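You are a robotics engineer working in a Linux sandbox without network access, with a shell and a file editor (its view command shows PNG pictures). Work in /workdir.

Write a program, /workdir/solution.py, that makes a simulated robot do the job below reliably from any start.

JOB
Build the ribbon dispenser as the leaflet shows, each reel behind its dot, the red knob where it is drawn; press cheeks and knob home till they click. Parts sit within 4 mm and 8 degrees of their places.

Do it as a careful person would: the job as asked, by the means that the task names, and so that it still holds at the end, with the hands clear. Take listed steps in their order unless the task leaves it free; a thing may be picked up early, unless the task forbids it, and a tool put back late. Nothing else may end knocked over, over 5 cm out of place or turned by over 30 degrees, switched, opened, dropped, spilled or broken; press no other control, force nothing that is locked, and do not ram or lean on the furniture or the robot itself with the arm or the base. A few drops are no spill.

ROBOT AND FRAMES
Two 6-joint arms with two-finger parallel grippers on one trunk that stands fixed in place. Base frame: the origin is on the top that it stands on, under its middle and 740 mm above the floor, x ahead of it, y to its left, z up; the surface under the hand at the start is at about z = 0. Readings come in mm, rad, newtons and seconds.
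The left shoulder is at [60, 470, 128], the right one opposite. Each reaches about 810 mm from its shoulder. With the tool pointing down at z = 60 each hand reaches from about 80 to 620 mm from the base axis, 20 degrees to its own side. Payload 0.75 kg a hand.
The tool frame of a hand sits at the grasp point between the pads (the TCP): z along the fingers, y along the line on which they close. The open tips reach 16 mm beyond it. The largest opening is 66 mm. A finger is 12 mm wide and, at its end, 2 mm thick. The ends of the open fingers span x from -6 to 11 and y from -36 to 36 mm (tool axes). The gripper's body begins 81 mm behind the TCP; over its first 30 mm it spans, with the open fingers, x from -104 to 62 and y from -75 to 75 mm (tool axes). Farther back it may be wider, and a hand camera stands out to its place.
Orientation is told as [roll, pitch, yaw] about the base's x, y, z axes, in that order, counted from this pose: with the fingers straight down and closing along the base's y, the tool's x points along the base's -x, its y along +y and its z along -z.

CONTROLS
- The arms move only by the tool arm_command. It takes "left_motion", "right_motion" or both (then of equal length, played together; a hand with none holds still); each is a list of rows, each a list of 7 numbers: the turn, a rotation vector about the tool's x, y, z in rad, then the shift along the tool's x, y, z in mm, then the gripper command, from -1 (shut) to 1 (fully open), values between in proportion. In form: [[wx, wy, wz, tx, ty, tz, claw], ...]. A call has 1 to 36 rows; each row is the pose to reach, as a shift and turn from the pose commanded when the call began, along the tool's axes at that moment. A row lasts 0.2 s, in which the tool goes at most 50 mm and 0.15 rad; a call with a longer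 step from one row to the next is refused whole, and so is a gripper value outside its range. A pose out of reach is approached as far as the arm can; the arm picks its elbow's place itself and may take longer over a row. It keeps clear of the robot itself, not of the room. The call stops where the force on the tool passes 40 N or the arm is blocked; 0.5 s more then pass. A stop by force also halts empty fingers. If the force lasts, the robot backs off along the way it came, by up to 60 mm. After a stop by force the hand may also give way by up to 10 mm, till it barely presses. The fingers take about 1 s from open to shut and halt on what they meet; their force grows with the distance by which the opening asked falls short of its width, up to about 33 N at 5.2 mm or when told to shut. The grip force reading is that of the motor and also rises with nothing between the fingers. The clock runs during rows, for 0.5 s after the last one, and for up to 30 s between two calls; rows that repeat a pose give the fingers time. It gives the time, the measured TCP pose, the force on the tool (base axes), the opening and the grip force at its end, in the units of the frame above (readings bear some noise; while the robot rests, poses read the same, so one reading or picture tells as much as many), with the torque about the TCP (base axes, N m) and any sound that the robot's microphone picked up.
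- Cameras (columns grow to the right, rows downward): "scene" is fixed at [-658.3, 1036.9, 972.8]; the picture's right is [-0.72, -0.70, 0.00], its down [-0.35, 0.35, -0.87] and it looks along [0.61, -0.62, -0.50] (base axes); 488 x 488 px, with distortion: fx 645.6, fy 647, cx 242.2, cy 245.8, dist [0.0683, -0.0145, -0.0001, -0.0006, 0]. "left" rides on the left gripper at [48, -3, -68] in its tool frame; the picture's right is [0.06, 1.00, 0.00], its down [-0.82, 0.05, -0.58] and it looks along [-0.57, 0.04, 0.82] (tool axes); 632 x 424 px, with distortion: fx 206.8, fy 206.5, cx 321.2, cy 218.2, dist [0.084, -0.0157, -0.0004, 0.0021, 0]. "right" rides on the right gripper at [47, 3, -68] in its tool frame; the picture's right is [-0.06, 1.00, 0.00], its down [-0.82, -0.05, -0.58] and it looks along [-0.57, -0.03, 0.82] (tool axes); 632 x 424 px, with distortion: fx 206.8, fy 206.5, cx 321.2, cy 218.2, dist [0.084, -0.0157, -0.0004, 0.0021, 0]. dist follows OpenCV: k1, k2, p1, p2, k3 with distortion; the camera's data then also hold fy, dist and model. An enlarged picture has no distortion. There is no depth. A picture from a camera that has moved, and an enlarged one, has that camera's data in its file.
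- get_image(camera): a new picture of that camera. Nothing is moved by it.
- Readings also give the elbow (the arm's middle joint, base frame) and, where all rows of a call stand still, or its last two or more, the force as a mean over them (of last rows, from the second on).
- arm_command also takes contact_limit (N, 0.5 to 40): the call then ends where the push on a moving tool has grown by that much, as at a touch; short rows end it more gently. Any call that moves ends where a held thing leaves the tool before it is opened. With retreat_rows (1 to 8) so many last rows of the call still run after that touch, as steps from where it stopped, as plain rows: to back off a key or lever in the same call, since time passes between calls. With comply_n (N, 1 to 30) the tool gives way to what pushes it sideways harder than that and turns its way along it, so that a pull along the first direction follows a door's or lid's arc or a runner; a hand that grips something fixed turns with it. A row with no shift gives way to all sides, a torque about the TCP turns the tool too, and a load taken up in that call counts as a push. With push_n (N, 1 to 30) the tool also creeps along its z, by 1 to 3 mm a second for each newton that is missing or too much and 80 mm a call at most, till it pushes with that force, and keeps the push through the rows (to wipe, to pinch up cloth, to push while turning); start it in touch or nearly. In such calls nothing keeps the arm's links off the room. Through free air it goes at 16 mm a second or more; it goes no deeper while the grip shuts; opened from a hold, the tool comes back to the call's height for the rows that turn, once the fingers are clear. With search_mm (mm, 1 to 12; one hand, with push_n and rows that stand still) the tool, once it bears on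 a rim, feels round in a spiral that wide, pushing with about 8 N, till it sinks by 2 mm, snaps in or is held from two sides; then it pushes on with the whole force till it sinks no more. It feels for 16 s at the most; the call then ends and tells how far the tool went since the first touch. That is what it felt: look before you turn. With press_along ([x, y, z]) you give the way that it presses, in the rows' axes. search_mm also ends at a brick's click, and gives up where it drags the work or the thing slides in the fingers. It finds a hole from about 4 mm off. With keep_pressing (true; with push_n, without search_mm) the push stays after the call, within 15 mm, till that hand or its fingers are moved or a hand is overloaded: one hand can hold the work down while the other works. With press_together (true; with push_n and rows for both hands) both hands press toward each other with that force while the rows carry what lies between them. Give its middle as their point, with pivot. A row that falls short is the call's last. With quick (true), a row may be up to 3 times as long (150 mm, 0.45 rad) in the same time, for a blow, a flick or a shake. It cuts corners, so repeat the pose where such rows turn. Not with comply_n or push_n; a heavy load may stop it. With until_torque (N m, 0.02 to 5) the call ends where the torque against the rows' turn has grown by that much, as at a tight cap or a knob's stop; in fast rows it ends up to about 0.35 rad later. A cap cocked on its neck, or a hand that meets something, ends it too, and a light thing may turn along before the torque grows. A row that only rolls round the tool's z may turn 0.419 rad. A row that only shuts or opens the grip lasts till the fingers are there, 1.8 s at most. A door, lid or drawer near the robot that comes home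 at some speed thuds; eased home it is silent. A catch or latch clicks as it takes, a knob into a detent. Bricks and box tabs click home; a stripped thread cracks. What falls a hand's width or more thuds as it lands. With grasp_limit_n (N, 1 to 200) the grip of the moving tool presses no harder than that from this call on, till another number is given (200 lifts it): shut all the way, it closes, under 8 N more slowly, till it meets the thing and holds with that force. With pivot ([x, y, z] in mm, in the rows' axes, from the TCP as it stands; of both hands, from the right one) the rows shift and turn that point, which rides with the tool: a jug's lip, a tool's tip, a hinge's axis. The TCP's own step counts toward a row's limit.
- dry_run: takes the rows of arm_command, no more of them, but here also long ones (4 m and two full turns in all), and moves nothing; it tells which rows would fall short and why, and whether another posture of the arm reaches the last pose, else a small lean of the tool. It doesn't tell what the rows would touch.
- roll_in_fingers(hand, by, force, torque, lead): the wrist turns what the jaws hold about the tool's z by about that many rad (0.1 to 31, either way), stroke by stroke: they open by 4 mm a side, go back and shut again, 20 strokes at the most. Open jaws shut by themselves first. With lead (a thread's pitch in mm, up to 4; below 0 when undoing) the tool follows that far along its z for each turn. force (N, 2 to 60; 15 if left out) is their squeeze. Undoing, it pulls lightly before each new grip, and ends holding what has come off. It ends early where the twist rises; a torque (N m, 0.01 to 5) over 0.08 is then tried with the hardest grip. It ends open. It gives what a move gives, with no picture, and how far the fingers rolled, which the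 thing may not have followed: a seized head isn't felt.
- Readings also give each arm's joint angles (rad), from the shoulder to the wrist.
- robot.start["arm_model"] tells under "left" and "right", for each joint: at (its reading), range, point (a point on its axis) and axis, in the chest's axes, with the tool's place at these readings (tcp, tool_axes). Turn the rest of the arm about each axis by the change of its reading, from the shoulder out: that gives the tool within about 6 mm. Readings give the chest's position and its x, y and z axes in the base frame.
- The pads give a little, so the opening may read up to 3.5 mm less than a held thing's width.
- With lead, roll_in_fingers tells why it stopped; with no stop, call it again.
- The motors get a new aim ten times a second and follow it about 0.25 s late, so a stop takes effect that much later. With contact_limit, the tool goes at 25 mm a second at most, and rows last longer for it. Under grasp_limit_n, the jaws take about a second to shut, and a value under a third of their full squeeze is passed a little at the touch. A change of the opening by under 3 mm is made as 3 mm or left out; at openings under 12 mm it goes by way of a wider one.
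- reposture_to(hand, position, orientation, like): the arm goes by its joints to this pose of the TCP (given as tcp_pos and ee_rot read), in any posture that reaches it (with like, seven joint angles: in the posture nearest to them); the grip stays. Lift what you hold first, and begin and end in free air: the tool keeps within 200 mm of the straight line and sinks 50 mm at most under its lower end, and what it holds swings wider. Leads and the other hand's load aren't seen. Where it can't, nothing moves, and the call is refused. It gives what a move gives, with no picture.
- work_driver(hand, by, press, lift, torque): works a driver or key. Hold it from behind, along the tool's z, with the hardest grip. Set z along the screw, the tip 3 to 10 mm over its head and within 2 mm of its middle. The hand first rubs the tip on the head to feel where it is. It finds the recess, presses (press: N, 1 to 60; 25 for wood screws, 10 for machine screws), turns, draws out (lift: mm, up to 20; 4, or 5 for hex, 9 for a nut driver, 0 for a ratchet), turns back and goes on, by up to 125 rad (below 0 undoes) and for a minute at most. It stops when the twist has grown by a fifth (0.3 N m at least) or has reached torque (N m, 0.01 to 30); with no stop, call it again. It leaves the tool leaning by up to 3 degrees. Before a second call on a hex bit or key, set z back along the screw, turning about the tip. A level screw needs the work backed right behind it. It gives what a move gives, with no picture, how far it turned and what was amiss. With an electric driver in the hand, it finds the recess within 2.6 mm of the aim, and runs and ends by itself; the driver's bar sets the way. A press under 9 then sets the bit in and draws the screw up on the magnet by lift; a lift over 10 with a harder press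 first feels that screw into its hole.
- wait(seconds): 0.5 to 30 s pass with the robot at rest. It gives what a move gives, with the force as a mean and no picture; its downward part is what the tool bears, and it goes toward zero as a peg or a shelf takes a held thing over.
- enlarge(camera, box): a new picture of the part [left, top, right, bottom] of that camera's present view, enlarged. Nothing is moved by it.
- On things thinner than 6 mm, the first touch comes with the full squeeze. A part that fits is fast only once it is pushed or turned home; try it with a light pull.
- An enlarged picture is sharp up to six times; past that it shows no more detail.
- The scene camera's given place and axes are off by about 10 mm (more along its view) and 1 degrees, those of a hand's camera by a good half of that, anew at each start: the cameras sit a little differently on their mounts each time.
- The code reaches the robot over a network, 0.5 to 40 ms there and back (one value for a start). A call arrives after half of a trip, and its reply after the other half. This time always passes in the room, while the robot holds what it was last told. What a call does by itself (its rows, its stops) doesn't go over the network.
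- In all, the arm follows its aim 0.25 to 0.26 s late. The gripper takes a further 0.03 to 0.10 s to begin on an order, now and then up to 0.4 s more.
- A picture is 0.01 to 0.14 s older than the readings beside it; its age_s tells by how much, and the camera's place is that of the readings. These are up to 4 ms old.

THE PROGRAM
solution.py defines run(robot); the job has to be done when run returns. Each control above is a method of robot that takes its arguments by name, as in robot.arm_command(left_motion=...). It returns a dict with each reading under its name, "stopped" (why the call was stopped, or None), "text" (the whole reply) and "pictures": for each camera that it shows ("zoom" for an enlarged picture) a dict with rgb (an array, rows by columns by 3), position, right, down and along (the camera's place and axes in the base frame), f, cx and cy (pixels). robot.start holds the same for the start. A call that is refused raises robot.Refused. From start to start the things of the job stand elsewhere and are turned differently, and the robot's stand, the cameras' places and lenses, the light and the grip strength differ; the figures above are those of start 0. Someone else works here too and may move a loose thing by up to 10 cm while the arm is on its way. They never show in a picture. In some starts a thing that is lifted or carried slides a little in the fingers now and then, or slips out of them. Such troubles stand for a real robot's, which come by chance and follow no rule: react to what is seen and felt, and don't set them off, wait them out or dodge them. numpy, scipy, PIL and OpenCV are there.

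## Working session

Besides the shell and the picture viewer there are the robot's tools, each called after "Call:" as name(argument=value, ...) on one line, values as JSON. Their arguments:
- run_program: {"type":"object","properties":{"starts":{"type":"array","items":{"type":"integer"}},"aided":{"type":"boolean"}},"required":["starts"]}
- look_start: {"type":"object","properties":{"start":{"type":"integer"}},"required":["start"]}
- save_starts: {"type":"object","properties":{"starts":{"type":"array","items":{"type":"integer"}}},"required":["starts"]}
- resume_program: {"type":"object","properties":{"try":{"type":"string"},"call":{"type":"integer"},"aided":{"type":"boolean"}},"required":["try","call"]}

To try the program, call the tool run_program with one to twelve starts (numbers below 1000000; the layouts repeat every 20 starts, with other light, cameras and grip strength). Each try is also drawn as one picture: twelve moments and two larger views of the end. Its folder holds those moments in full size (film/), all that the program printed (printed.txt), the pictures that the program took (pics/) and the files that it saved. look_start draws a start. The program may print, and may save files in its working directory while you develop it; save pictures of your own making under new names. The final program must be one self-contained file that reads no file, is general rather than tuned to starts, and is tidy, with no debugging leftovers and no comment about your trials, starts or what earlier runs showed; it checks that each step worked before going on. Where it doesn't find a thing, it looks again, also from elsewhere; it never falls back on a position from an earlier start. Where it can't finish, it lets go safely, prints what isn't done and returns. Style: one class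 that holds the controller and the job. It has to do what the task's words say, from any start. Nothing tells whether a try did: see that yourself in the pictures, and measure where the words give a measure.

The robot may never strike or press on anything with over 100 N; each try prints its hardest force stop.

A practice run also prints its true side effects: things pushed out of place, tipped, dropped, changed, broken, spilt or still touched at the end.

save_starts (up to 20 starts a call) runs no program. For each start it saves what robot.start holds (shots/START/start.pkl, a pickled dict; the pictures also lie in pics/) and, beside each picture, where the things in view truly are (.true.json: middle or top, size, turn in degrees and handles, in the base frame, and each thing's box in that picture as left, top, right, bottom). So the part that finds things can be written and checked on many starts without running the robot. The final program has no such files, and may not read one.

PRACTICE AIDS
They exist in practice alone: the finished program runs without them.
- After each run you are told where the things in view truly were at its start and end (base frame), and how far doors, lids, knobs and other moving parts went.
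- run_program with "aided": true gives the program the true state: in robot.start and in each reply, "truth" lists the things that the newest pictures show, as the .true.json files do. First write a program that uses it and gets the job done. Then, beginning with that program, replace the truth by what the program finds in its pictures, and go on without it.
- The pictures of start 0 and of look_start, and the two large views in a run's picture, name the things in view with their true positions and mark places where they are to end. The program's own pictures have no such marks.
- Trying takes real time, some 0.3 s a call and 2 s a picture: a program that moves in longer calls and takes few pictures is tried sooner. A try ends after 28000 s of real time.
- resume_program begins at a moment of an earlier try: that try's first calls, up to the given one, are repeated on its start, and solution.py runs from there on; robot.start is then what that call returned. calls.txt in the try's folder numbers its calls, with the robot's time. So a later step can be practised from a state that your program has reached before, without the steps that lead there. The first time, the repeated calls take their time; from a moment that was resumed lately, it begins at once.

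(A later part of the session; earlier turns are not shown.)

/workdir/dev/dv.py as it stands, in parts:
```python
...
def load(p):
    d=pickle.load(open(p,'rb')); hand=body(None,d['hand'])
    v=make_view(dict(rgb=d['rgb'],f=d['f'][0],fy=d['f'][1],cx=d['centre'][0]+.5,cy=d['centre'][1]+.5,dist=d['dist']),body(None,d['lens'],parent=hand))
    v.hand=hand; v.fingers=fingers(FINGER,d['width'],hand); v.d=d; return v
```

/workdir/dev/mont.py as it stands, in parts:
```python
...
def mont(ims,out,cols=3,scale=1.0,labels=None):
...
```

```bash
cd /workdir/dev; cat find.py devtail.py e4.py dv.py t16.py build.py
```

```text
from shapes import *
from kin import *
#<<
# ---------------------------------------------------------------- finding things by colour

# Hue from, hue to (degrees), least chroma, least and most lightness.
TINTS = {'pink': (332, 385, 14, 40, 100), 'yellow': (70, 112, 36, 45, 100), 'teal': (175, 245, 8, 22, 100),
         'purple': (280, 332, 15, 12, 100), 'red': (5, 41, 36, 12, 75), 'beech': (64, 100, 14, 38, 100),
         'brown': (30, 66, 10, 5, 68)}


def tinted(lab, name):
    low, high, chroma, dark, light = TINTS[name]
    hue = (np.degrees(np.arctan2(lab[..., 2], lab[..., 1])) - low) % 360
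    return ((hue < high - low) & (np.hypot(lab[..., 1], lab[..., 2]) > chroma)
            & (lab[..., 0] > dark) & (lab[..., 0] <= light))


def patches(view, mask, z, least, most):
    """The middles, at height z, of the mask's patches that show between least and most mm^2."""
    count, _, stats, middles = cv2.connectedComponentsWithStats(mask.astype(np.uint8))
    places = at_height(view, middles[1:], z)
    reach = (places - eye_of(view)) @ world(view.camera)[:3, 2]
    area = stats[1:, cv2.CC_STAT_AREA] * (reach / view.f[0]) ** 2
    keep = (area > least) & (area < most) & (stats[1:, cv2.CC_STAT_AREA] > 5) & (np.hypot(*places[:, :2].T) < 750)
    return places[keep][np.argsort(-area[keep])]


def base_guesses(view):
    """Poses of the base that put its dots on coloured spots of the picture, the best first."""
    spots = [patches(view, tinted(view.lab, name), DECK, 35, 450) for name in COLOURS]
    guesses = []
    for i, j in ((0, 3), (0, 2), (1, 3), (0, 1), (1, 2), (2, 3)):
        for a in spots[i]:
            for b in spots[j]:
                pitch = (b - a) / (j - i)
                if not 31 < np.linalg.norm(pitch) < 54:
                    continue
                hits = sum(np.any(np.linalg.norm(spots[k] - a - (k - i) * pitch, axis=1) < 7) for k in range(4))
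                T = flat(0, 0, 0, heading(pitch))
                T = shifted(T, (a + b) / 2 - apply(T, (DOTS[i] + DOTS[j]) / 2))
                middle, eye = (a + b) / 2, eye_of(view)
                T = shifted(T, (middle - eye) * (42 / np.linalg.norm(pitch) - 1))
                if all(np.linalg.norm(T[:3, 3] - other[:3, 3]) > 25 for _, other in guesses):
                    guesses.append((hits, T))
    return [T for _, T in sorted(guesses, key=lambda guess: -guess[0])]


def fit_base(view, guess, others, slack):
    """The base near a guess, where the camera may be turned by slack (rad) from where it is thought."""
    best = None
    leans = (0.0,) if slack < 2 * DEG else (0.0, -slack, slack)
    for lean in leans:
        base = body(BASE, guess, slack + np.array([0, 0, 3 * DEG]), (15, 15, 1 + 250 * slack))
        base.T = guess @ frame(DOTS[0]) @ frame(axes=turn(EX * lean)) @ frame(-DOTS[0])
        fit([view], [base], others, (4, 2.5, 1.5, 0.7, 0.35))
        if best is None or base.match > best.match:
            best = base
        if best.match > 0.85:
            break
    return best


def silhouette(view, thing):
    """Which pixels a thing covers."""
    uv = project(view, apply(world(thing), thing.form.edges[:, :3]))
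    mask = np.zeros(view.lab.shape[:2], np.uint8)
    cv2.fillConvexPoly(mask, cv2.convexHull(np.clip(uv, -2000, 2000).round().astype(np.int32)), 1)
    return mask > 0


def tint_share(view, thing, tint, others):
    """The share of the thing's visible middle that has its tint."""
    points = thing.form.edges[:, :3]
    core = thing.form.middle + (points - thing.form.middle) * (0.8 if thing.form is not ROD else [0.5, 0.5, 0.95])
    if thing.form is ROD:
        core = np.vstack([core, np.linspace(0, ROD_LENGTH - 5, 60)[:, None] * EZ])
    core = apply(world(thing), core)
    uv = project(view, core)
    keep = inside(view, uv) & ~hidden(core, eye_of(view), others)
    return float(tinted(colours_at(view.lab, uv[keep]), tint).mean()) if keep.sum() > 8 else 0.0


def stances(form):
    """The ways in which a part may rest on a level top: its pose at the origin, and the turns to try."""
    lying, half = turn(EY * 90 * DEG), np.arange(0, 180, 15) * DEG
    whole = np.r_[half, half + np.pi]
    if form is CHEEK:
        return [(frame(), half), (frame((-30, 0, 5), lying), whole)]
    if form is REEL:
        return [(frame(REEL_RADIUS * EZ, lying), half), (frame(11 * EZ), [0.0])]
    return [(frame(), [0.0]), (frame(KNOB_LENGTH * EZ, turn(EX * np.pi)), [0.0]),
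            (frame((-KNOB_LENGTH / 2, 0, 12), lying), whole[::2]),
            (frame(5 * EZ, turn(EY * 25 * DEG)), whole[::2])]


def seeds(view, part):
    """Pixels near which a part may be, by its colour."""
    mask = tinted(view.lab, part.tint)
    if part.form is CHEEK:
        ground = (tinted(view.lab, 'beech') | (view.lab[..., 1] < -6)).astype(np.uint8)
        size = int(55 * view.f[0] / eye_of(view)[2]) | 1
        ground = cv2.morphologyEx(ground, cv2.MORPH_CLOSE, cv2.getStructuringElement(cv2.MORPH_ELLIPSE, (size, size)))
        mask &= ground > 0
    elif part.tint == 'yellow':
        mask &= np.hypot(view.lab[..., 1], view.lab[..., 2]) > np.percentile(
            np.hypot(view.lab[..., 1], view.lab[..., 2])[mask], 85) if mask.any() else False
    size = int(4 * view.f[0] / eye_of(view)[2]) | 1
    mask = cv2.morphologyEx(mask.astype(np.uint8), cv2.MORPH_OPEN, np.ones((size, size), np.uint8))
    least, most = (120, 1300) if part.form is KNOB else (200, 6000)
    return patches(view, mask, part.form.middle[2] + 8 if part.form is not REEL else 36, least, most)


def refine(view, part, T, others, turn_sd=3 * DEG, shift_sd=4.0, blurs=(2, 1.2, 0.7, 0.35), parent=None):
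    """Fits a part near a pose. Its 'merit' tells how well edges and colour agree, from 0 to 1."""
    thing = body(part.form, T, turn_sd, shift_sd, parent)
    fit([view], [thing], others, blurs)
    thing.tint = tint_share(view, thing, part.tint, others)
    thing.merit = thing.match * min(1.0, 0.3 + thing.tint * 1.4) * thing.seen / (thing.seen + 4)
    return thing


def locate(view, part, seed, others, reach=20.0):
    """The best fit of a part, resting in any way, near the line of sight through a point."""
    tries, pixel = [], project(view, seed)
    shifts = grid(None, None, None, (reach, 2), (reach, 2), None)
    for stance, yaws in stances(part.form):
        for top in (0.0, 8.0):
            middle = apply(stance, part.form.middle)
            x, y, _ = at_height(view, pixel, top + middle[2])
            for yaw in yaws:
                thing = body(part.form, flat(x, y, top, yaw) @ frame(-middle * [1, 1, 0]) @ stance)
                tries.append((search(view, [thing], thing, shifts, others, 2.5), thing.T))
    tries.sort(key=lambda t: -t[0])
    fits = [refine(view, part, T, others, np.array([3, 3, 8]) * DEG, (6, 6, 3)) for _, T in tries[:6]]
    return max(fits, key=lambda thing: thing.merit)


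def locate_rod(view, part, others, sweep):
    """The best fit of the rod on or along a long patch of light wood, turned from it by up to sweep."""
    mask = cv2.morphologyEx(tinted(view.lab, 'beech').astype(np.uint8), cv2.MORPH_OPEN, np.ones((3, 3), np.uint8))
    tries = []
    for contour in cv2.findContours(mask, cv2.RETR_EXTERNAL, cv2.CHAIN_APPROX_SIMPLE)[0]:
        rim = at_height(view, contour[:, 0], 8.0)[:, :2]
        (x, y), sides, angle = cv2.minAreaRect(rim.astype(np.float32))
        if not 150 < max(sides) < 450 or np.hypot(x, y) > 700:
            continue
        along = (angle + 90 * (sides[1] > sides[0])) * DEG
        for yaw in along + np.arange(-sweep, sweep + 0.01, 10 * DEG):
            for end in (0, np.pi):
                for z, dip in ((27.0, 0.0), (8.0, 1.5 * DEG), (16.0, 1.5 * DEG)):
                    pivot = body(None, flat(x, y, z, yaw + end))
                    seat = frame(axes=turn(EY * (90 * DEG + dip))) @ frame(-ROD.middle)
                    thing = body(ROD, seat, parent=body(None, np.eye(4), parent=pivot))
                    across = min(min(sides) / 2 + 6, 75)
                    twists = grid(None, None, (4.5 * DEG, 1.5 * DEG), (30, 5), (across, 2.5), None)
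                    tries.append((search(view, [thing], thing.parent, twists, others, 3.0), world(thing)))
    fits = []
    for _, T in sorted(tries, key=lambda t: -t[0])[:6]:
        thing = body(ROD, np.eye(4), parent=body(None, T))
        search(view, [thing], thing, grid(None, None, None, (2, 1), (2, 1), (45, 1.5)), others)
        fits.append(refine(view, part, world(thing), others, 1.5 * DEG, 3.0))
    return max(fits, key=lambda thing: thing.merit, default=None)
#<<
import pickle as _pk, time as _time, os as _os, sys as _sys, copy as _copy, traceback as _tb
np.set_printoptions(precision=2,suppress=True,linewidth=220)
_OUT=open('out.txt','w'); _N=[0,0]; _TRUTH=[None]; _J=[None]
def log(*a): print(f'[{_N[0]}]',*a,file=_OUT,flush=True)
def tw(A,B): return twist_between(A,B)*[57.3,57.3,57.3,1,1,1]
def ps(T): return f'({T[0,3]:.1f},{T[1,3]:.1f},{T[2,3]:.1f}) z{np.round(T[:3,2],3)} yaw {heading(T[:3,0])/DEG:.1f}'
class _Rob:
    def __init__(s,r): s.r=r; s.start=r.start; s.Refused=r.Refused
    def __getattr__(s,n):
        f=getattr(s.r,n)
        def g(**k):
            _N[0]+=1; rep=f(**k)
            if rep.get('truth'): _TRUTH[0]=rep['truth']
            ex=[l for l in rep['text'].split('\n') if l.strip() and not l.startswith(('time_s','left_','right_','chest','left joints','right joints'))]
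            if n not in('enlarge','get_image') and (ex or rep['stopped']): log('   >>',n,{a:b for a,b in k.items() if 'motion' not in a},rep['stopped'],' | '.join(ex)[:500])
            return rep
        return g
_fit=fit
def _draw(view,groups,blur):
    im=view.rgb.copy()
    for e in groups:
        if e.view is not view: continue
        pts,gap,tr,sd=misfit(e,blur); uv=project(view,pts)
        for (u,v),t in zip(uv,tr): cv2.circle(im,(int(u*8),int(v*8)),8,(0,255,255) if t>.5 else (255,0,255),-1,cv2.LINE_AA,3)
    return im
def _name(f):
    for n in('BASE','CHEEK','REEL','KNOB','ROD','FINGER_OUTLINE','BOARD'):
        if globals().get(n) is f: return n
    return '?'
def fit(views,things,others=(),blurs=(3.0,1.5,0.7,0.35)):
    g=_fit(views,things,others,blurs); _N[1]+=1
    s=' '.join(f'{_name(t.form)} {t.match:.2f}/{t.seen}' for t in things); who=_sys._getframe(1).f_code.co_name
    if len(blurs)>1 or blurs[0]<1:
        im=np.hstack([_draw(v,g,blurs[-1]) for v in views]); cv2.putText(im,f'{_N[0]} {who} {s}',(4,14),0,.45,(0,255,255),1)
        cv2.imwrite(f'f{_N[0]:04d}_{_N[1]:04d}.jpg',im[...,::-1]); log('   fit',_N[1],who,s)
    return g
_look=Dispenser.look
def _lk(self,arm,*a,**k):
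    v=_look(self,arm,*a,**k)
    _pk.dump(dict(rgb=v.rgb,f=v.f,centre=v.centre,dist=v.dist,hand=v.hand.T,lens=arm.lens,width=arm.width,arm=arm.name,q=v.q,truth=_TRUTH[0],base=self.base,who=_sys._getframe(1).f_code.co_name),open(f'v{_N[0]:04d}.pkl','wb'))
    return v
Dispenser.look=_lk
def _trace(name,show=None):
    f=getattr(Dispenser,name)
    def g(self,*a,**k):
        lab=' '.join(getattr(x,'name','') for x in a if isinstance(x,Record))
        if show is None: log('>',name,lab)
        try: r=f(self,*a,**k)
        except Setback as e: log('  !!',name,lab,e); raise
        if show: log('<',name,lab,show(self,r,*a))
        return r
    setattr(Dispenser,name,g)
def truth(name): return [t for t in (_TRUTH[0] or []) if name in t['name']]
_trace('sight_base',lambda s,r,arm,*a:f'{r} '+(ps(s.base)+f' rest {len(s.rests)} misfit {s.sightings[-1].misfit:.1f} off {arm.errors[:6]/DEG}' if r else ''))
_trace('locate_lens',lambda s,r,arm:f'{r} {tw(arm.mount,arm.lens)}')
_trace('settle',lambda s,r,arm,T,*a:f'{r:.2f} {tw(T,s.hand(arm))}')
_trace('open_to',lambda s,r,arm,*a:f'{a} -> {arm.width} grip {s.reply[arm.name+"_grip_force"]}')
for _n in('shift_base','carry_base','find_base','learn_arm'): _trace(_n)
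#<<
def run(robot):
    j=Dispenser(_Rob(robot))
    try:
        j.get_ready()
        j.shift_base(flat(235,-20,0,-90*DEG))
        for arm in j.arms: j.learn_arm(arm)
        for arm,P in((j.left,(430,130,10)),(j.right,(420,-210,10))):
            j.park(j.other(arm))
            for d,ax in((330,tool_axes(0,-15*DEG)),(300,j.outward(arm,P,0,25))):
                T=j.viewpoint(arm,P,d,ax); log('survey',j.strain(arm,T))
                if j.strain(arm,T)<np.inf:
                    j.travel(arm,T); j.look(arm); j.look(arm,[np.add(P,(a,b,0)) for a in(-80,80) for b in(-220,220)],0)
        j.park(j.right)
    except Exception: log(_tb.format_exc()); print('FAILED')
import sys; sys.path.insert(0,'/workdir/dev')
import pickle,glob,json,time
from ctl import *
from mont import mont
from viz import draw
np.set_printoptions(precision=2,suppress=True,linewidth=220)
def load(p):
    d=pickle.load(open(p,'rb')); hand=body(None,d['hand'])
    v=make_view(dict(rgb=d['rgb'],f=d['f'][0],fy=d['f'][1],cx=d['centre'][0]+.5,cy=d['centre'][1]+.5,dist=d['dist']),body(None,d['lens'],parent=hand))
    v.hand=hand; v.fingers=fingers(FINGER,d['width'],hand); v.d=d; return v
from dv import *
P=[Record(name='cheek',form=CHEEK,tint='brown'),Record(name='knob',form=KNOB,tint='red')]+[Record(name=c,form=REEL,tint=c) for c in COLOURS]
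rod=Record(name='rod',form=ROD,tint='beech'); ims=[]
for s in(5,17,19,4):
    fs=[f for f in sorted(glob.glob(f'/workdir/runs/010_start{s}/v*.pkl')) if pickle.load(open(f,'rb'))['who']=='run']
    for w,z,parts in((0,1,P[:2]),(4,5,P[2:])):
        vw,vz=load(fs[w]),load(fs[z]); G=[]
        for p in parts:
            for sd in seeds(vw,p)[:4]:
                t=time.time(); th=locate(vz,p,sd,vz.fingers); print(s,p.name,sd,'->',apply(th.T,p.form.middle),th.T[:3,2],f'{th.merit:.2f} {th.match:.2f} {th.seen} {th.tint:.2f} {time.time()-t:.1f}s')
                if th.merit>.5: G+=fit([vz],[th],vz.fingers,(.35,))
        if w==0:
            t=time.time(); th=locate_rod(vz,rod,vz.fingers,0); print(s,'rod',apply(th.T,ROD.middle),th.T[:3,2],f'{th.merit:.2f} {th.match:.2f} {th.seen} {th.tint:.2f} {time.time()-t:.1f}s');G+=fit([vz],[th],vz.fingers,(.35,))
        ims.append(draw(vz,G))
mont(ims,'/workdir/pics/m.png',3)
import sys,re
out=[]
for f in sys.argv[1:]:
    s=open('/workdir/dev/'+f+'.py').read()
    if '#<<\n' in s: s=s.split('#<<\n',1)[1]
    out.append(s.strip('\n'))
open('/workdir/solution.py','w').write('\n\n\n'.join(out)+'\n')
```

```bash
cd /workdir/dev; cat ctl.py
```

```text
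from find import *
#<<
# ---------------------------------------------------------------- the robot and the job

SIGHT = unit([-0.14, 0, 1])                               # the clearest line of sight, in tool axes
HAND_POINTS = np.array([(x, y, z) for x, z in ((62, -81), (62, -111), (-35, -81)) for y in (-75, 75)]
                       + [(-104, y, z) for y in (-25, 25) for z in (-100, -150)] + [(0, 0, -200)], float)
TRUNK_ROOM, CARRY_HEIGHT, OPEN, TURNING_X = 120.0, 140.0, 66.0, 212.0


class Setback(Exception):
    """A step did not go as it should."""


def read_pose(reply, name):
    return frame(reply[name + '_tcp_pos'], tool_axes(*reply[name + '_ee_rot'][::-1]))


class Dispenser:
    """Drives both arms and builds the ribbon dispenser."""

    def __init__(self, robot):
        self.robot = robot
        start = robot.start
        chest = frame(start['chest position'], np.array(start['chest axes']).T)
        self.arms = []
        for name, side in (('left', 1), ('right', -1)):
            chain, read = arm_chain(start['arm_model'][name], chest), read_pose(start, name)
            mount = inv(read) @ camera_pose(start['pictures'][name])
            self.arms.append(Record(name=name, side=side, chain=chain, true=chain, errors=np.zeros(18), aim=read,
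                                    bias=np.zeros(6), opening=OPEN, mount=mount, lens=mount, held=None,
                                    wide=make_view(start['pictures'][name], None)))
        self.left, self.right = self.arms
        self.clicks = 0
        self.note(start)
        self.sightings, self.rests = [], []
        self.base = None
        self.fitted = []

    # ------------------------------------------------------------ moving

    def note(self, reply):
        for arm in self.arms:
            angles = np.array(reply[arm.name + '_joint angles'])[JOINTS]
            arm.q = joints_for(arm.chain, read_pose(reply, arm.name), angles, bounded=False)[0]
            arm.width = reply[arm.name + '_width']
            arm.force = np.array(reply[arm.name + '_ft_force'], float)
        self.clicks += 'click' in reply['text'].lower()
        self.reply = reply

    def hand(self, arm):
        return forward(arm.true, arm.q)[0]

    def play(self, *courses, **options):
        """Plays (arm, joint aims) courses of equal length. Returns whether they ran to their end."""
        for first in range(0, len(courses[0][1]), 36):
            motions = {}
            for arm, course in courses:
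                back, rows = inv(arm.aim), []
                for q in course[first:first + 36]:
                    arm.aim = forward(arm.chain, q)[0]
                    step = back @ arm.aim
                    rows.append([*turn_of(step).tolist(), *step[:3, 3].tolist(), arm.opening / 33 - 1])
                motions[arm.name + '_motion'] = rows
            self.note(self.robot.arm_command(**motions, **options))
            short = 'out of reach' in self.reply['text']
            if self.reply['stopped'] or short:
                for arm, _ in courses:
                    arm.aim = read_pose(self.reply, arm.name)
                return False
        return True

    def follow(self, arm, path, rest=2, **options):
        """Leads the arm along joint angles, aiming past each by most of the joints' friction."""
        reach = np.linalg.norm((forward(arm.true, path[-1])[0][:3, 3] - arm.true.points[0])[:2])
        friction = np.array([3.0, 0.02 * reach, 5.0, 0.5, 0.0, 3.5]) / 1000
        course, sense, turned = [], np.zeros(6), arm.q.copy()
        for q in path:
            moved = np.abs(q - turned) > 8e-4
            sense, turned = np.where(moved, np.sign(q - turned), sense), np.where(moved, q, turned)
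            course.append(q + arm.bias + friction * sense)
        arm.goal = path[-1]
        return self.play((arm, course + [course[-1]] * rest + [path[-1] + arm.bias]), **options)

    def path(self, arm, q0, q1, step):
        """Joint angles that take the tool along a straight line, step mm a row, easing in and out."""
        a, b = forward(arm.true, q0)[0], forward(arm.true, q1)[0]
        length = max(np.linalg.norm(b[:3, 3] - a[:3, 3]), 330 * np.abs(q1 - q0).max(),
                     330 * np.linalg.norm(twist_between(a, b)[:3]))
        count = int(np.ceil(1.3 * length / step + 0.01))
        t = np.arange(1, count + 1) / count
        path = []
        for share in 0.55 * t + 0.45 * t * t * (3 - 2 * t):
            q = q0 + share * (q1 - q0)
            T = frame(a[:3, 3] + share * (b[:3, 3] - a[:3, 3]), forward(arm.true, q)[0][:3, :3])
            path.append(joints_for(arm.true, T, q)[0])
        return path[:-1] + [q1]

    def move(self, arm, *poses, step=20.0, **options):
        """Moves the tool straight to each pose in turn, in the posture that it has."""
        path = [arm.q]
        for T in poses:
            path += self.path(arm, path[-1], joints_for(arm.true, T, path[-1])[0], step)
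        return self.follow(arm, path[1:], **options)

    def travel(self, arm, T, height=CARRY_HEIGHT):
        """Moves the tool up, across and down to a pose."""
        here, goal = self.hand(arm), posture_for(arm.true, T)[0]
        stops = [goal]
        if np.linalg.norm((T - here)[:2, 3]) > 30 or np.abs(goal - arm.q).max() > 0.4:
            stops = [self.raised(arm, arm.q, height), self.raised(arm, goal, height), goal]
        path = [arm.q]
        for q in stops:
            if np.abs(q - path[-1]).max() > 1e-3 or q is goal:
                path += self.path(arm, path[-1], q, 28.0)
        if not self.follow(arm, path[1:]):
            raise Setback('the %s arm was stopped on its way' % arm.name)

    def raised(self, arm, q, height):
        """Joint angles with the tool lifted to a height, and drawn in as far as that needs."""
        T = forward(arm.true, q)[0]
        if T[2, 3] >= height:
            return q
        inward = unit((arm.true.points[0] - T[:3, 3]) * [1, 1, 0])
        for back in range(0, 90, 10):
            lifted, miss = joints_for(arm.true, shifted(T, (height - T[2, 3]) * EZ + back * inward), q)
            if miss < 1:
                break
        return lifted

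    def settle(self, arm, T, within=1.2, tries=6):
        """Corrects the aim till the readings put the tool at a pose. Returns the miss that is left."""
        goal = joints_for(arm.true, T, arm.q)[0]
        for _ in range(tries):
            if np.abs(arm.goal - goal).max() < 1e-3:
                arm.bias = np.clip(arm.bias + 0.6 * np.clip(goal - arm.q, -0.015, 0.015), -0.04, 0.04)
            if self.miss(arm, T) < within:
                break
            self.follow(arm, self.path(arm, arm.q, goal, 10.0))
        return self.miss(arm, T)

    def miss(self, arm, T):
        return float(np.linalg.norm(twist_between(self.hand(arm), T) * [60, 60, 60, 1, 1, 1]))

    def open_to(self, arm, opening, **options):
        arm.opening = float(opening)
        q = joints_for(arm.chain, arm.aim, arm.q, bounded=False)[0]
        self.play((arm, [q] * 2), **options)

    def strain(self, arm, T, floor=12.0):
        """How awkward a tool pose is for an arm: 0 if easy, infinite if it is not to be had."""
        q, miss = posture_for(arm.true, T)
        points = apply(T, HAND_POINTS)
        wrist = points[-1]
        forearm = wrist + 150 * unit((arm.true.points[0] - wrist) * [1, 1, 0])
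        room = min(np.hypot(*points[:-1, :2].T).min(), np.hypot(*wrist[:2]) - 45, np.hypot(*forearm[:2]) - 30)
        if miss > 0.5 or room < TRUNK_ROOM or points[:, 2].min() < floor:
            return np.inf
        return (max(0.0, 1.0 - q[2]) * 3 + max(0.0, 0.6 - abs(q[4])) * 4 + max(0.0, q[4] - 1.6) * 4
                + max(0.0, abs(q[5]) - 2.5) * 3 + max(0.0, TRUNK_ROOM + 25 - room) / 25)

    def park(self, arm):
        T = frame((230, arm.side * 400, 210), tool_axes(0, -10 * DEG))
        if np.linalg.norm((T - self.hand(arm))[:3, 3]) > 40:
            self.travel(arm, T)

    def other(self, arm):
        return self.right if arm is self.left else self.left

    # ------------------------------------------------------------ seeing

    def look(self, arm, points=None, margin=12.0):
        """A picture from the hand's camera, enlarged to the given points and a margin (mm) round them."""
        if points is None:
            picture = self.robot.get_image(camera=arm.name)['pictures'][arm.name]
        else:
            wide = arm.wide
            wide.camera = body(None, self.hand(arm) @ arm.lens)
            around = np.reshape(points, (-1, 1, 3)) + margin * np.vstack([np.eye(3), -np.eye(3)])
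            uv = np.clip(project(wide, around.reshape(-1, 3)), 0, wide.size)
            half = wide.size / 2 * np.clip((np.ptp(uv, axis=0) / wide.size).max(), 1 / 6, 0.98)
            middle = np.clip((uv.min(0) + uv.max(0)) / 2, half, wide.size - half)
            box = np.r_[middle - half, middle + half].tolist()
            picture = self.robot.enlarge(camera=arm.name, box=box)['pictures']['zoom']
        arm.q = joints_for(arm.chain, camera_pose(picture) @ inv(arm.mount), arm.q, bounded=False)[0]
        hand = body(None, self.hand(arm))
        view = make_view(picture, body(None, arm.lens, parent=hand))
        view.arm, view.q, view.hand, view.fingers = arm, arm.q, hand, fingers(FINGER, arm.width, hand)
        return view

    def viewpoint(self, arm, target, distance, axes):
        """The tool pose with these axes from which the camera sees a point well."""
        return frame(np.asarray(target, float) - axes @ (arm.lens[:3, 3] + distance * SIGHT), axes)

    def outward(self, arm, target, swing=0.0, pitch=0.0, roll=0.0):
        """Tool axes that face from the arm's shoulder to a point, swung, pitched and rolled (degrees)."""
        yaw = heading(np.asarray(target) - arm.true.points[0])
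        return turn(EZ * yaw) @ turn(EY * -pitch * DEG + EX * roll * DEG) @ tool_axes(swing * DEG)

    def locate_lens(self, arm):
        """Finds where the camera truly sits on the hand, from the open fingers in its picture."""
        view = self.look(arm, apply(self.hand(arm), [(0, y, z) for y in (-40, 40) for z in (20, -15)]), 8)
        view.camera = body(None, arm.mount, 0.6 * DEG, 6)
        pair = fingers(FINGER_OUTLINE, arm.width, None)
        search(view, pair, view.camera, grid(None, None, None, (14, 1.5), (12, 1.5), (16, 2)))
        fit([view], pair, blurs=(2, 1, 0.5, 0.25))
        if min(finger.match for finger in pair) < 0.7:
            return False
        arm.lens = view.camera.T
        return True

    def views_of_base(self, arm):
        return sum(s.arm is arm for s in self.sightings)

    def base_points(self):
        return apply(self.base, [(x, y, DECK) for x in (-120, 120) for y in (-48, 48)])

    def on_base(self):
        """The parts that are fitted, as bodies that hide the base."""
        return [body(part.form, self.base @ part.seat) for part in self.fitted]

    def sight_base(self, arm, wide=False):
        """Looks for the base from where the arm is; a good sighting also teaches the arm's errors."""
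        count = self.views_of_base(arm)
        slack = (5.0, 3.0, 2.0)[count] * DEG if count < 3 else 0.6 * DEG
        view = self.look(arm, None if wide or self.base is None else self.base_points(), 10 + 500 * slack)
        guesses = base_guesses(view)[:3]
        if self.base is not None and count >= 3:
            guesses.insert(0, self.base)
        for guess in guesses:
            hiding = view.fingers + [body(part.form, guess @ part.seat) for part in self.fitted]
            base = fit_base(view, guess, hiding, slack)
            if base.match > 0.68 and base.seen > 150:
                break
        else:
            return False
        level = flat(*base.T[:2, 3], 0, heading(base.T[:3, 0]))
        if not self.rests or self.rests[-1] is None:
            self.rests[-1:] = [level]
        elif np.linalg.norm(twist_between(level, self.rests[-1]) * [0, 0, 200, 1, 1, 0]) > 3 + 600 * slack:
            self.rests.append(level)
        relative = inv(view.hand.T) @ base.T
        weight = np.linalg.inv(base.cov + np.diag(np.r_[[0.1 * DEG] * 3, [0.4] * 3] ** 2))
        self.sightings.append(Record(arm=arm, q=view.q, relative=relative, weight=weight,
                                     rest=len(self.rests) - 1, tried=False))
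        calibrate(self.arms, self.sightings, self.rests)
        self.base = forward(arm.true, view.q)[0] @ relative
        return True

    def base_touched(self):
        if self.rests[-1] is not None:
            self.rests.append(None)

    def find_base(self, arm=None):
        """Finds the base: where it was, and else all over the table."""
        if self.base is not None:
            arm = arm or min(self.arms, key=lambda a: np.linalg.norm((self.hand(a) - self.base)[:2, 3]))
            if np.linalg.norm((self.hand(arm) - self.base)[:2, 3]) < 150 and self.sight_base(arm):
                return arm
            self.park(self.other(arm))
            for pitch, swing in ((10, 0), (25, 40), (25, -40), (40, 0)):
                T = self.viewpoint(arm, self.base[:3, 3], 290, self.outward(arm, self.base[:3, 3], swing, pitch))
                if self.strain(arm, T) < np.inf:
                    self.travel(arm, T)
                    if self.sight_base(arm) or self.sight_base(arm, wide=True):
                        return arm
        for x, y, swing in ((250, 60, 0), (250, 220, 0), (300, 60, 50), (220, 100, -50), (380, 200, 0)):
            for arm in self.arms[::-1]:
                target = (x, arm.side * y, 0)
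                T = self.viewpoint(arm, target, 350, self.outward(arm, target, swing * arm.side, 15))
                if self.strain(arm, T) < np.inf and not arm.held:
                    self.park(self.other(arm))
                    self.travel(arm, T)
                    if self.sight_base(arm, wide=True):
                        return arm
        raise Setback('the base is not to be seen')

    def learn_arm(self, arm, wanted=6):
        """Looks at the base from several sides, to learn how far the arm is from its readings."""
        self.park(self.other(arm))
        for distance, swing, pitch, roll in ((270, 0, 15, 0), (250, 60, 15, 15), (220, 90, 0, -15), (250, -60, 15, -15),
                                             (220, -90, 5, 15), (230, 0, 38, 0), (280, 30, 30, 20), (280, -30, 30, -20),
                                             (300, 70, 35, 0), (300, -70, 35, 0), (330, 0, 45, 0)):
            if self.views_of_base(arm) >= wanted:
                break
            middle = self.base[:3, 3] + DECK * EZ
            T = self.viewpoint(arm, middle, distance, self.outward(arm, middle, swing, pitch, roll))
            if self.strain(arm, T) < np.inf:
                self.travel(arm, T)
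                if not self.sight_base(arm):
                    self.sight_base(arm, wide=True)

    def get_ready(self):
        for arm in sorted(self.arms, key=lambda a: -a.side * self.hand(a)[1, 3]):
            self.park(arm)
        for arm in self.arms:
            for yaw, x in ((0, 300), (-50, 260), (40, 300), (-90, 240)):
                self.travel(arm, frame((x, arm.side * 330, 190), tool_axes(arm.side * yaw * DEG)))
                if self.locate_lens(arm):
                    break
        self.learn_arm(self.find_base())

    # ------------------------------------------------------------ the base

    def shift_base(self, goal):
        """Carries the base, by its rails, to a pose on the table."""
        for _ in range(6):
            arm = self.find_base()
            if np.linalg.norm(twist_between(self.base, goal) * [0, 0, 150, 1, 1, 0]) < 12:
                return
            level = flat(*self.base[:2, 3], 0, heading(self.base[:3, 0]))
            halfway = flat(TURNING_X, np.clip(level[1, 3], -20, 20), 0, heading(goal[:3, 0]))
            plans = [(2 * (end is halfway) + max(self.strain(arm, shifted(T @ grasp, 15 * EZ)) for T in (level, end)),
                      arm, grasp, end) for arm in self.arms for end in (goal, halfway)
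                     for grasp in (frame((0, MIDLINE, DECK + 17.5), tool_axes(yaw)) for yaw in (0, np.pi))]
            cost, arm, grasp, end = min(plans, key=lambda plan: plan[0])
            if cost == np.inf:
                raise Setback('the base is out of reach')
            self.learn_arm(arm)
            self.carry_base(arm, grasp, end)
        raise Setback('the base could not be put in its place')

    def carry_base(self, arm, grasp, end):
        self.open_to(arm, OPEN)
        before = self.base
        self.travel(arm, self.hover(arm, self.base @ grasp, 70))
        if not self.sight_base(arm) or np.linalg.norm((self.base - before)[:3, 3]) > 15:
            return
        grip = self.base @ grasp
        self.move(arm, shifted(grip, 14 * EZ))
        self.settle(arm, shifted(grip, 14 * EZ))
        self.move(arm, grip, step=8)
        self.settle(arm, grip, 1.5, 2)
        self.base_touched()
        self.open_to(arm, 0)
        if 48 < arm.width < 57:
            lifted, above = shifted(grip, 16 * EZ), shifted(end @ grasp, 16 * EZ)
            first, last = joints_for(arm.true, lifted, arm.q)[0], posture_for(arm.true, above)[0]
            stops = [first, last]
            if abs(wrap(heading(end[:3, 0]) - heading(self.base[:3, 0]))) > 12 * DEG:
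                stops[1:1] = [joints_for(arm.true, shifted(T, (TURNING_X - T[0, 3]) * EX), q)[0]
                              for T, q in ((lifted, first), (above, last))]
            path = [arm.q]
            for q in stops:
                path += self.path(arm, path[-1], q, 20)
            self.follow(arm, path[1:])
            self.settle(arm, above, 2)
            self.move(arm, end @ grasp, step=5)
            self.base = self.hand(arm) @ inv(grasp)
        self.open_to(arm, OPEN)
        self.move(arm, self.hover(arm, self.hand(arm), 70))

    def hover(self, arm, T, height):
        """A pose so much above T, drawn in as far as the arm needs."""
        q = self.raised(arm, posture_for(arm.true, T)[0], T[2, 3] + height)
        return forward(arm.true, q)[0]
```

```bash
cd /workdir; ls; ls pics | head -50; ls runs; ls runs/010_start5 | head -30; ls shots | head -30; cat dev/mont.py dev/viz.py
```

```text
dev
pics
runs
shots
solution.py
start0
m.png
m0.png
m1.png
002_start3
003_start3
004_start0
005_start3
006_start0
006_start15
007_start0
007_start15
008_start3
009_start0
009_start15
009_start3
010_start17
010_start19
010_start4
010_start5
calls.txt
f0004_0001.jpg
f0006_0002.jpg
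f0009_0003.jpg
f0011_0004.jpg
f0013_0005.jpg
f0016_0006.jpg
f0018_0007.jpg
f0020_0008.jpg
f0021_0009.jpg
f0025_0010.jpg
f0042_0011.jpg
f0045_0012.jpg
f0047_0013.jpg
f0050_0014.jpg
f0052_0015.jpg
f0054_0016.jpg
f0057_0017.jpg
film
film.png
out.txt
pics
printed.txt
solution.py
v0004.pkl
v0006.pkl
v0009.pkl
v0011.pkl
v0013.pkl
v0016.pkl
0
1
10
11
12
13
14
15
16
17
18
19
2
3
4
5
6
7
8
9
import sys, pickle
from PIL import Image, ImageDraw
import numpy as np
def mont(ims,out,cols=3,scale=1.0,labels=None):
    ims=[Image.fromarray(i) if isinstance(i,np.ndarray) else i for i in ims]
    if scale!=1: ims=[i.resize((int(i.width*scale),int(i.height*scale)),Image.LANCZOS) for i in ims]
    w=max(i.width for i in ims); h=max(i.height for i in ims)
    W=Image.new('RGB',(w*min(cols,len(ims)),h*((len(ims)+cols-1)//cols)))
    for k,i in enumerate(ims):
        W.paste(i,((k%cols)*w,(k//cols)*h))
        if labels: ImageDraw.Draw(W).text(((k%cols)*w+3,(k//cols)*h+3),str(labels[k]),fill=(0,255,255))
    W.save(out)
if __name__=='__main__':
    L=pickle.load(open(sys.argv[1]+'/log.pkl','rb'))
    idx=eval(sys.argv[2]) if len(sys.argv)>2 else range(len(L))
    mont([L[i]['pic']['rgb'] for i in idx],'/workdir/pics/m.png',int(sys.argv[3]) if len(sys.argv)>3 else 3,float(sys.argv[4]) if len(sys.argv)>4 else 1,[f"{i} {L[i]['tag']}" for i in idx])
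import cv2, numpy as np
from fit import *
def draw(view,groups,blur=0.35,scale=1):
    im=view.rgb.copy()
    if scale!=1: im=cv2.resize(im,None,fx=scale,fy=scale,interpolation=cv2.INTER_CUBIC)
    for e in groups:
        if e.view is not view: continue
        pts,gap,tr,sd=misfit(e,blur); uv=project(view,pts)
        for (u,v),t in zip((uv+.5)*scale-.5,tr):
            cv2.circle(im,(int(u*8),int(v*8)),8,(0,255,255) if t>.5 else (255,0,255),-1,cv2.LINE_AA,3)
    return im
```

View /workdir/start0/pics/000_scene.png

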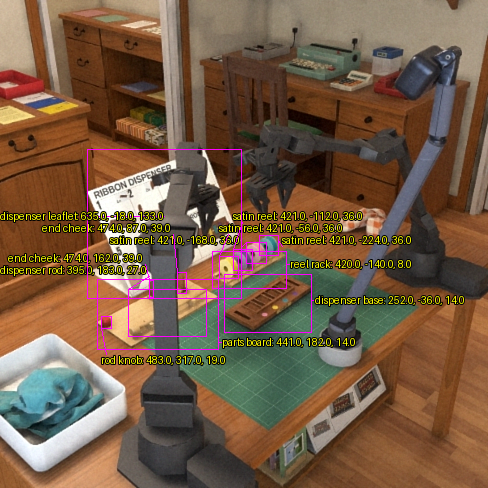

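```bash
cd /workdir; cat > dev/t18.py <<'E'
from dv import *
ims=[]
for s in (17,4):
    fs=[f for f in sorted(glob.glob(f'/workdir/runs/010_start{s}/v*.pkl')) if pickle.load(open(f,'rb'))['who']=='run']
    print(fs)
    for k in (0,1,5): ims.append(load(fs[k]).rgb)
mont(ims,'/workdir/pics/m.png',3)
E
python3 dev/t18.py; python3 -c "
import json;d=json.load(open('/workdir/shots/0/pics/000_scene.true.json')) if 0 else None"; ls shots/0 shots/0/pics; cat shots/0/pics/*scene.true.json | head -c 3000
```

```text
['/workdir/runs/010_start17/v0071.pkl', '/workdir/runs/010_start17/v0072.pkl', '/workdir/runs/010_start17/v0074.pkl', '/workdir/runs/010_start17/v0075.pkl', '/workdir/runs/010_start17/v0078.pkl', '/workdir/runs/010_start17/v0079.pkl', '/workdir/runs/010_start17/v0081.pkl', '/workdir/runs/010_start17/v0082.pkl']
['/workdir/runs/010_start4/v0062.pkl', '/workdir/runs/010_start4/v0063.pkl', '/workdir/runs/010_start4/v0065.pkl', '/workdir/runs/010_start4/v0066.pkl', '/workdir/runs/010_start4/v0069.pkl', '/workdir/runs/010_start4/v0070.pkl', '/workdir/runs/010_start4/v0072.pkl', '/workdir/runs/010_start4/v0073.pkl']
shots/0:
pics
start.pkl

shots/0/pics:
000_left.json
000_left.png
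000_left.true.json
000_right.json
000_right.png
000_right.true.json
000_scene.json
000_scene.png
000_scene.true.json
{"time_s": 0.0, "things": [{"name": "dispenser base", "centre": [252.0, -36.0, 14.0], "size": [240.0, 97.0, 28.0], "yaw": -88.0, "tilt": 0, "foot_top_z": [0.0, 28.0], "box": [224, 274, 311, 332]}, {"name": "satin reel", "centre": [421.0, -168.0, 36.0], "size": [56.0, 56.0, 22.0], "yaw": -180.0, "tilt": 90, "foot_top_z": [7.0, 65.0], "box": [246, 242, 266, 263]}, {"name": "satin reel", "centre": [421.0, -56.0, 36.0], "size": [56.0, 56.0, 22.0], "yaw": -180.0, "tilt": 90, "foot_top_z": [7.0, 65.0], "box": [219, 256, 238, 278]}, {"name": "satin reel", "centre": [421.0, -224.0, 36.0], "size": [56.0, 56.0, 22.0], "yaw": -180.0, "tilt": 90, "foot_top_z": [7.0, 65.0], "box": [259, 235, 278, 255]}, {"name": "satin reel", "centre": [421.0, -112.0, 36.0], "size": [56.0, 56.0, 22.0], "yaw": -180.0, "tilt": 90, "foot_top_z": [7.0, 65.0], "box": [233, 249, 252, 270]}, {"name": "dispenser rod", "centre": [395.0, 183.0, 27.0], "size": [22.0, 22.0, 248.0], "yaw": 0.0, "tilt": 90, "foot_top_z": [14.0, 40.0], "box": [128, 289, 206, 336]}, {"name": "end cheek", "centre": [474.0, 162.0, 39.0], "size": [10.0, 50.0, 62.0], "yaw": -90.0, "tilt": 0, "foot_top_z": [8.0, 70.0], "box": [149, 280, 153, 297]}, {"name": "end cheek", "centre": [474.0, 87.0, 39.0], "size": [10.0, 50.0, 62.0], "yaw": -90.0, "tilt": 0, "foot_top_z": [8.0, 70.0], "box": [177, 272, 186, 293]}, {"name": "rod knob", "centre": [483.0, 317.0, 19.0], "size": [24.0, 24.0, 21.0], "yaw": 104.0, "tilt": 0, "foot_top_z": [8.0, 29.0], "box": [101, 316, 111, 328]}, {"name": "reel rack", "centre": [420.0, -140.0, 8.0], "size": [230.0, 80.0, 16.0], "yaw": -90.0, "tilt": 0, "foot_top_z": [0.0, 16.0], "box": [212, 251, 286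, 288]}, {"name": "parts board", "centre": [441.0, 182.0, 14.0], "size": [290.0, 140.0, 27.0], "yaw": -90.0, "tilt": 0, "foot_top_z": [0.0, 27.0], "box": [97, 279, 218, 349]}, {"name": "dispenser leaflet", "centre": [635.0, -18.0, 133.0], "size": [420.0, 193.0, 265.0], "yaw": -90.0, "tilt": 0, "foot_top_z": [0.0, 265.0], "box": [87, 149, 241, 298]}]}
```

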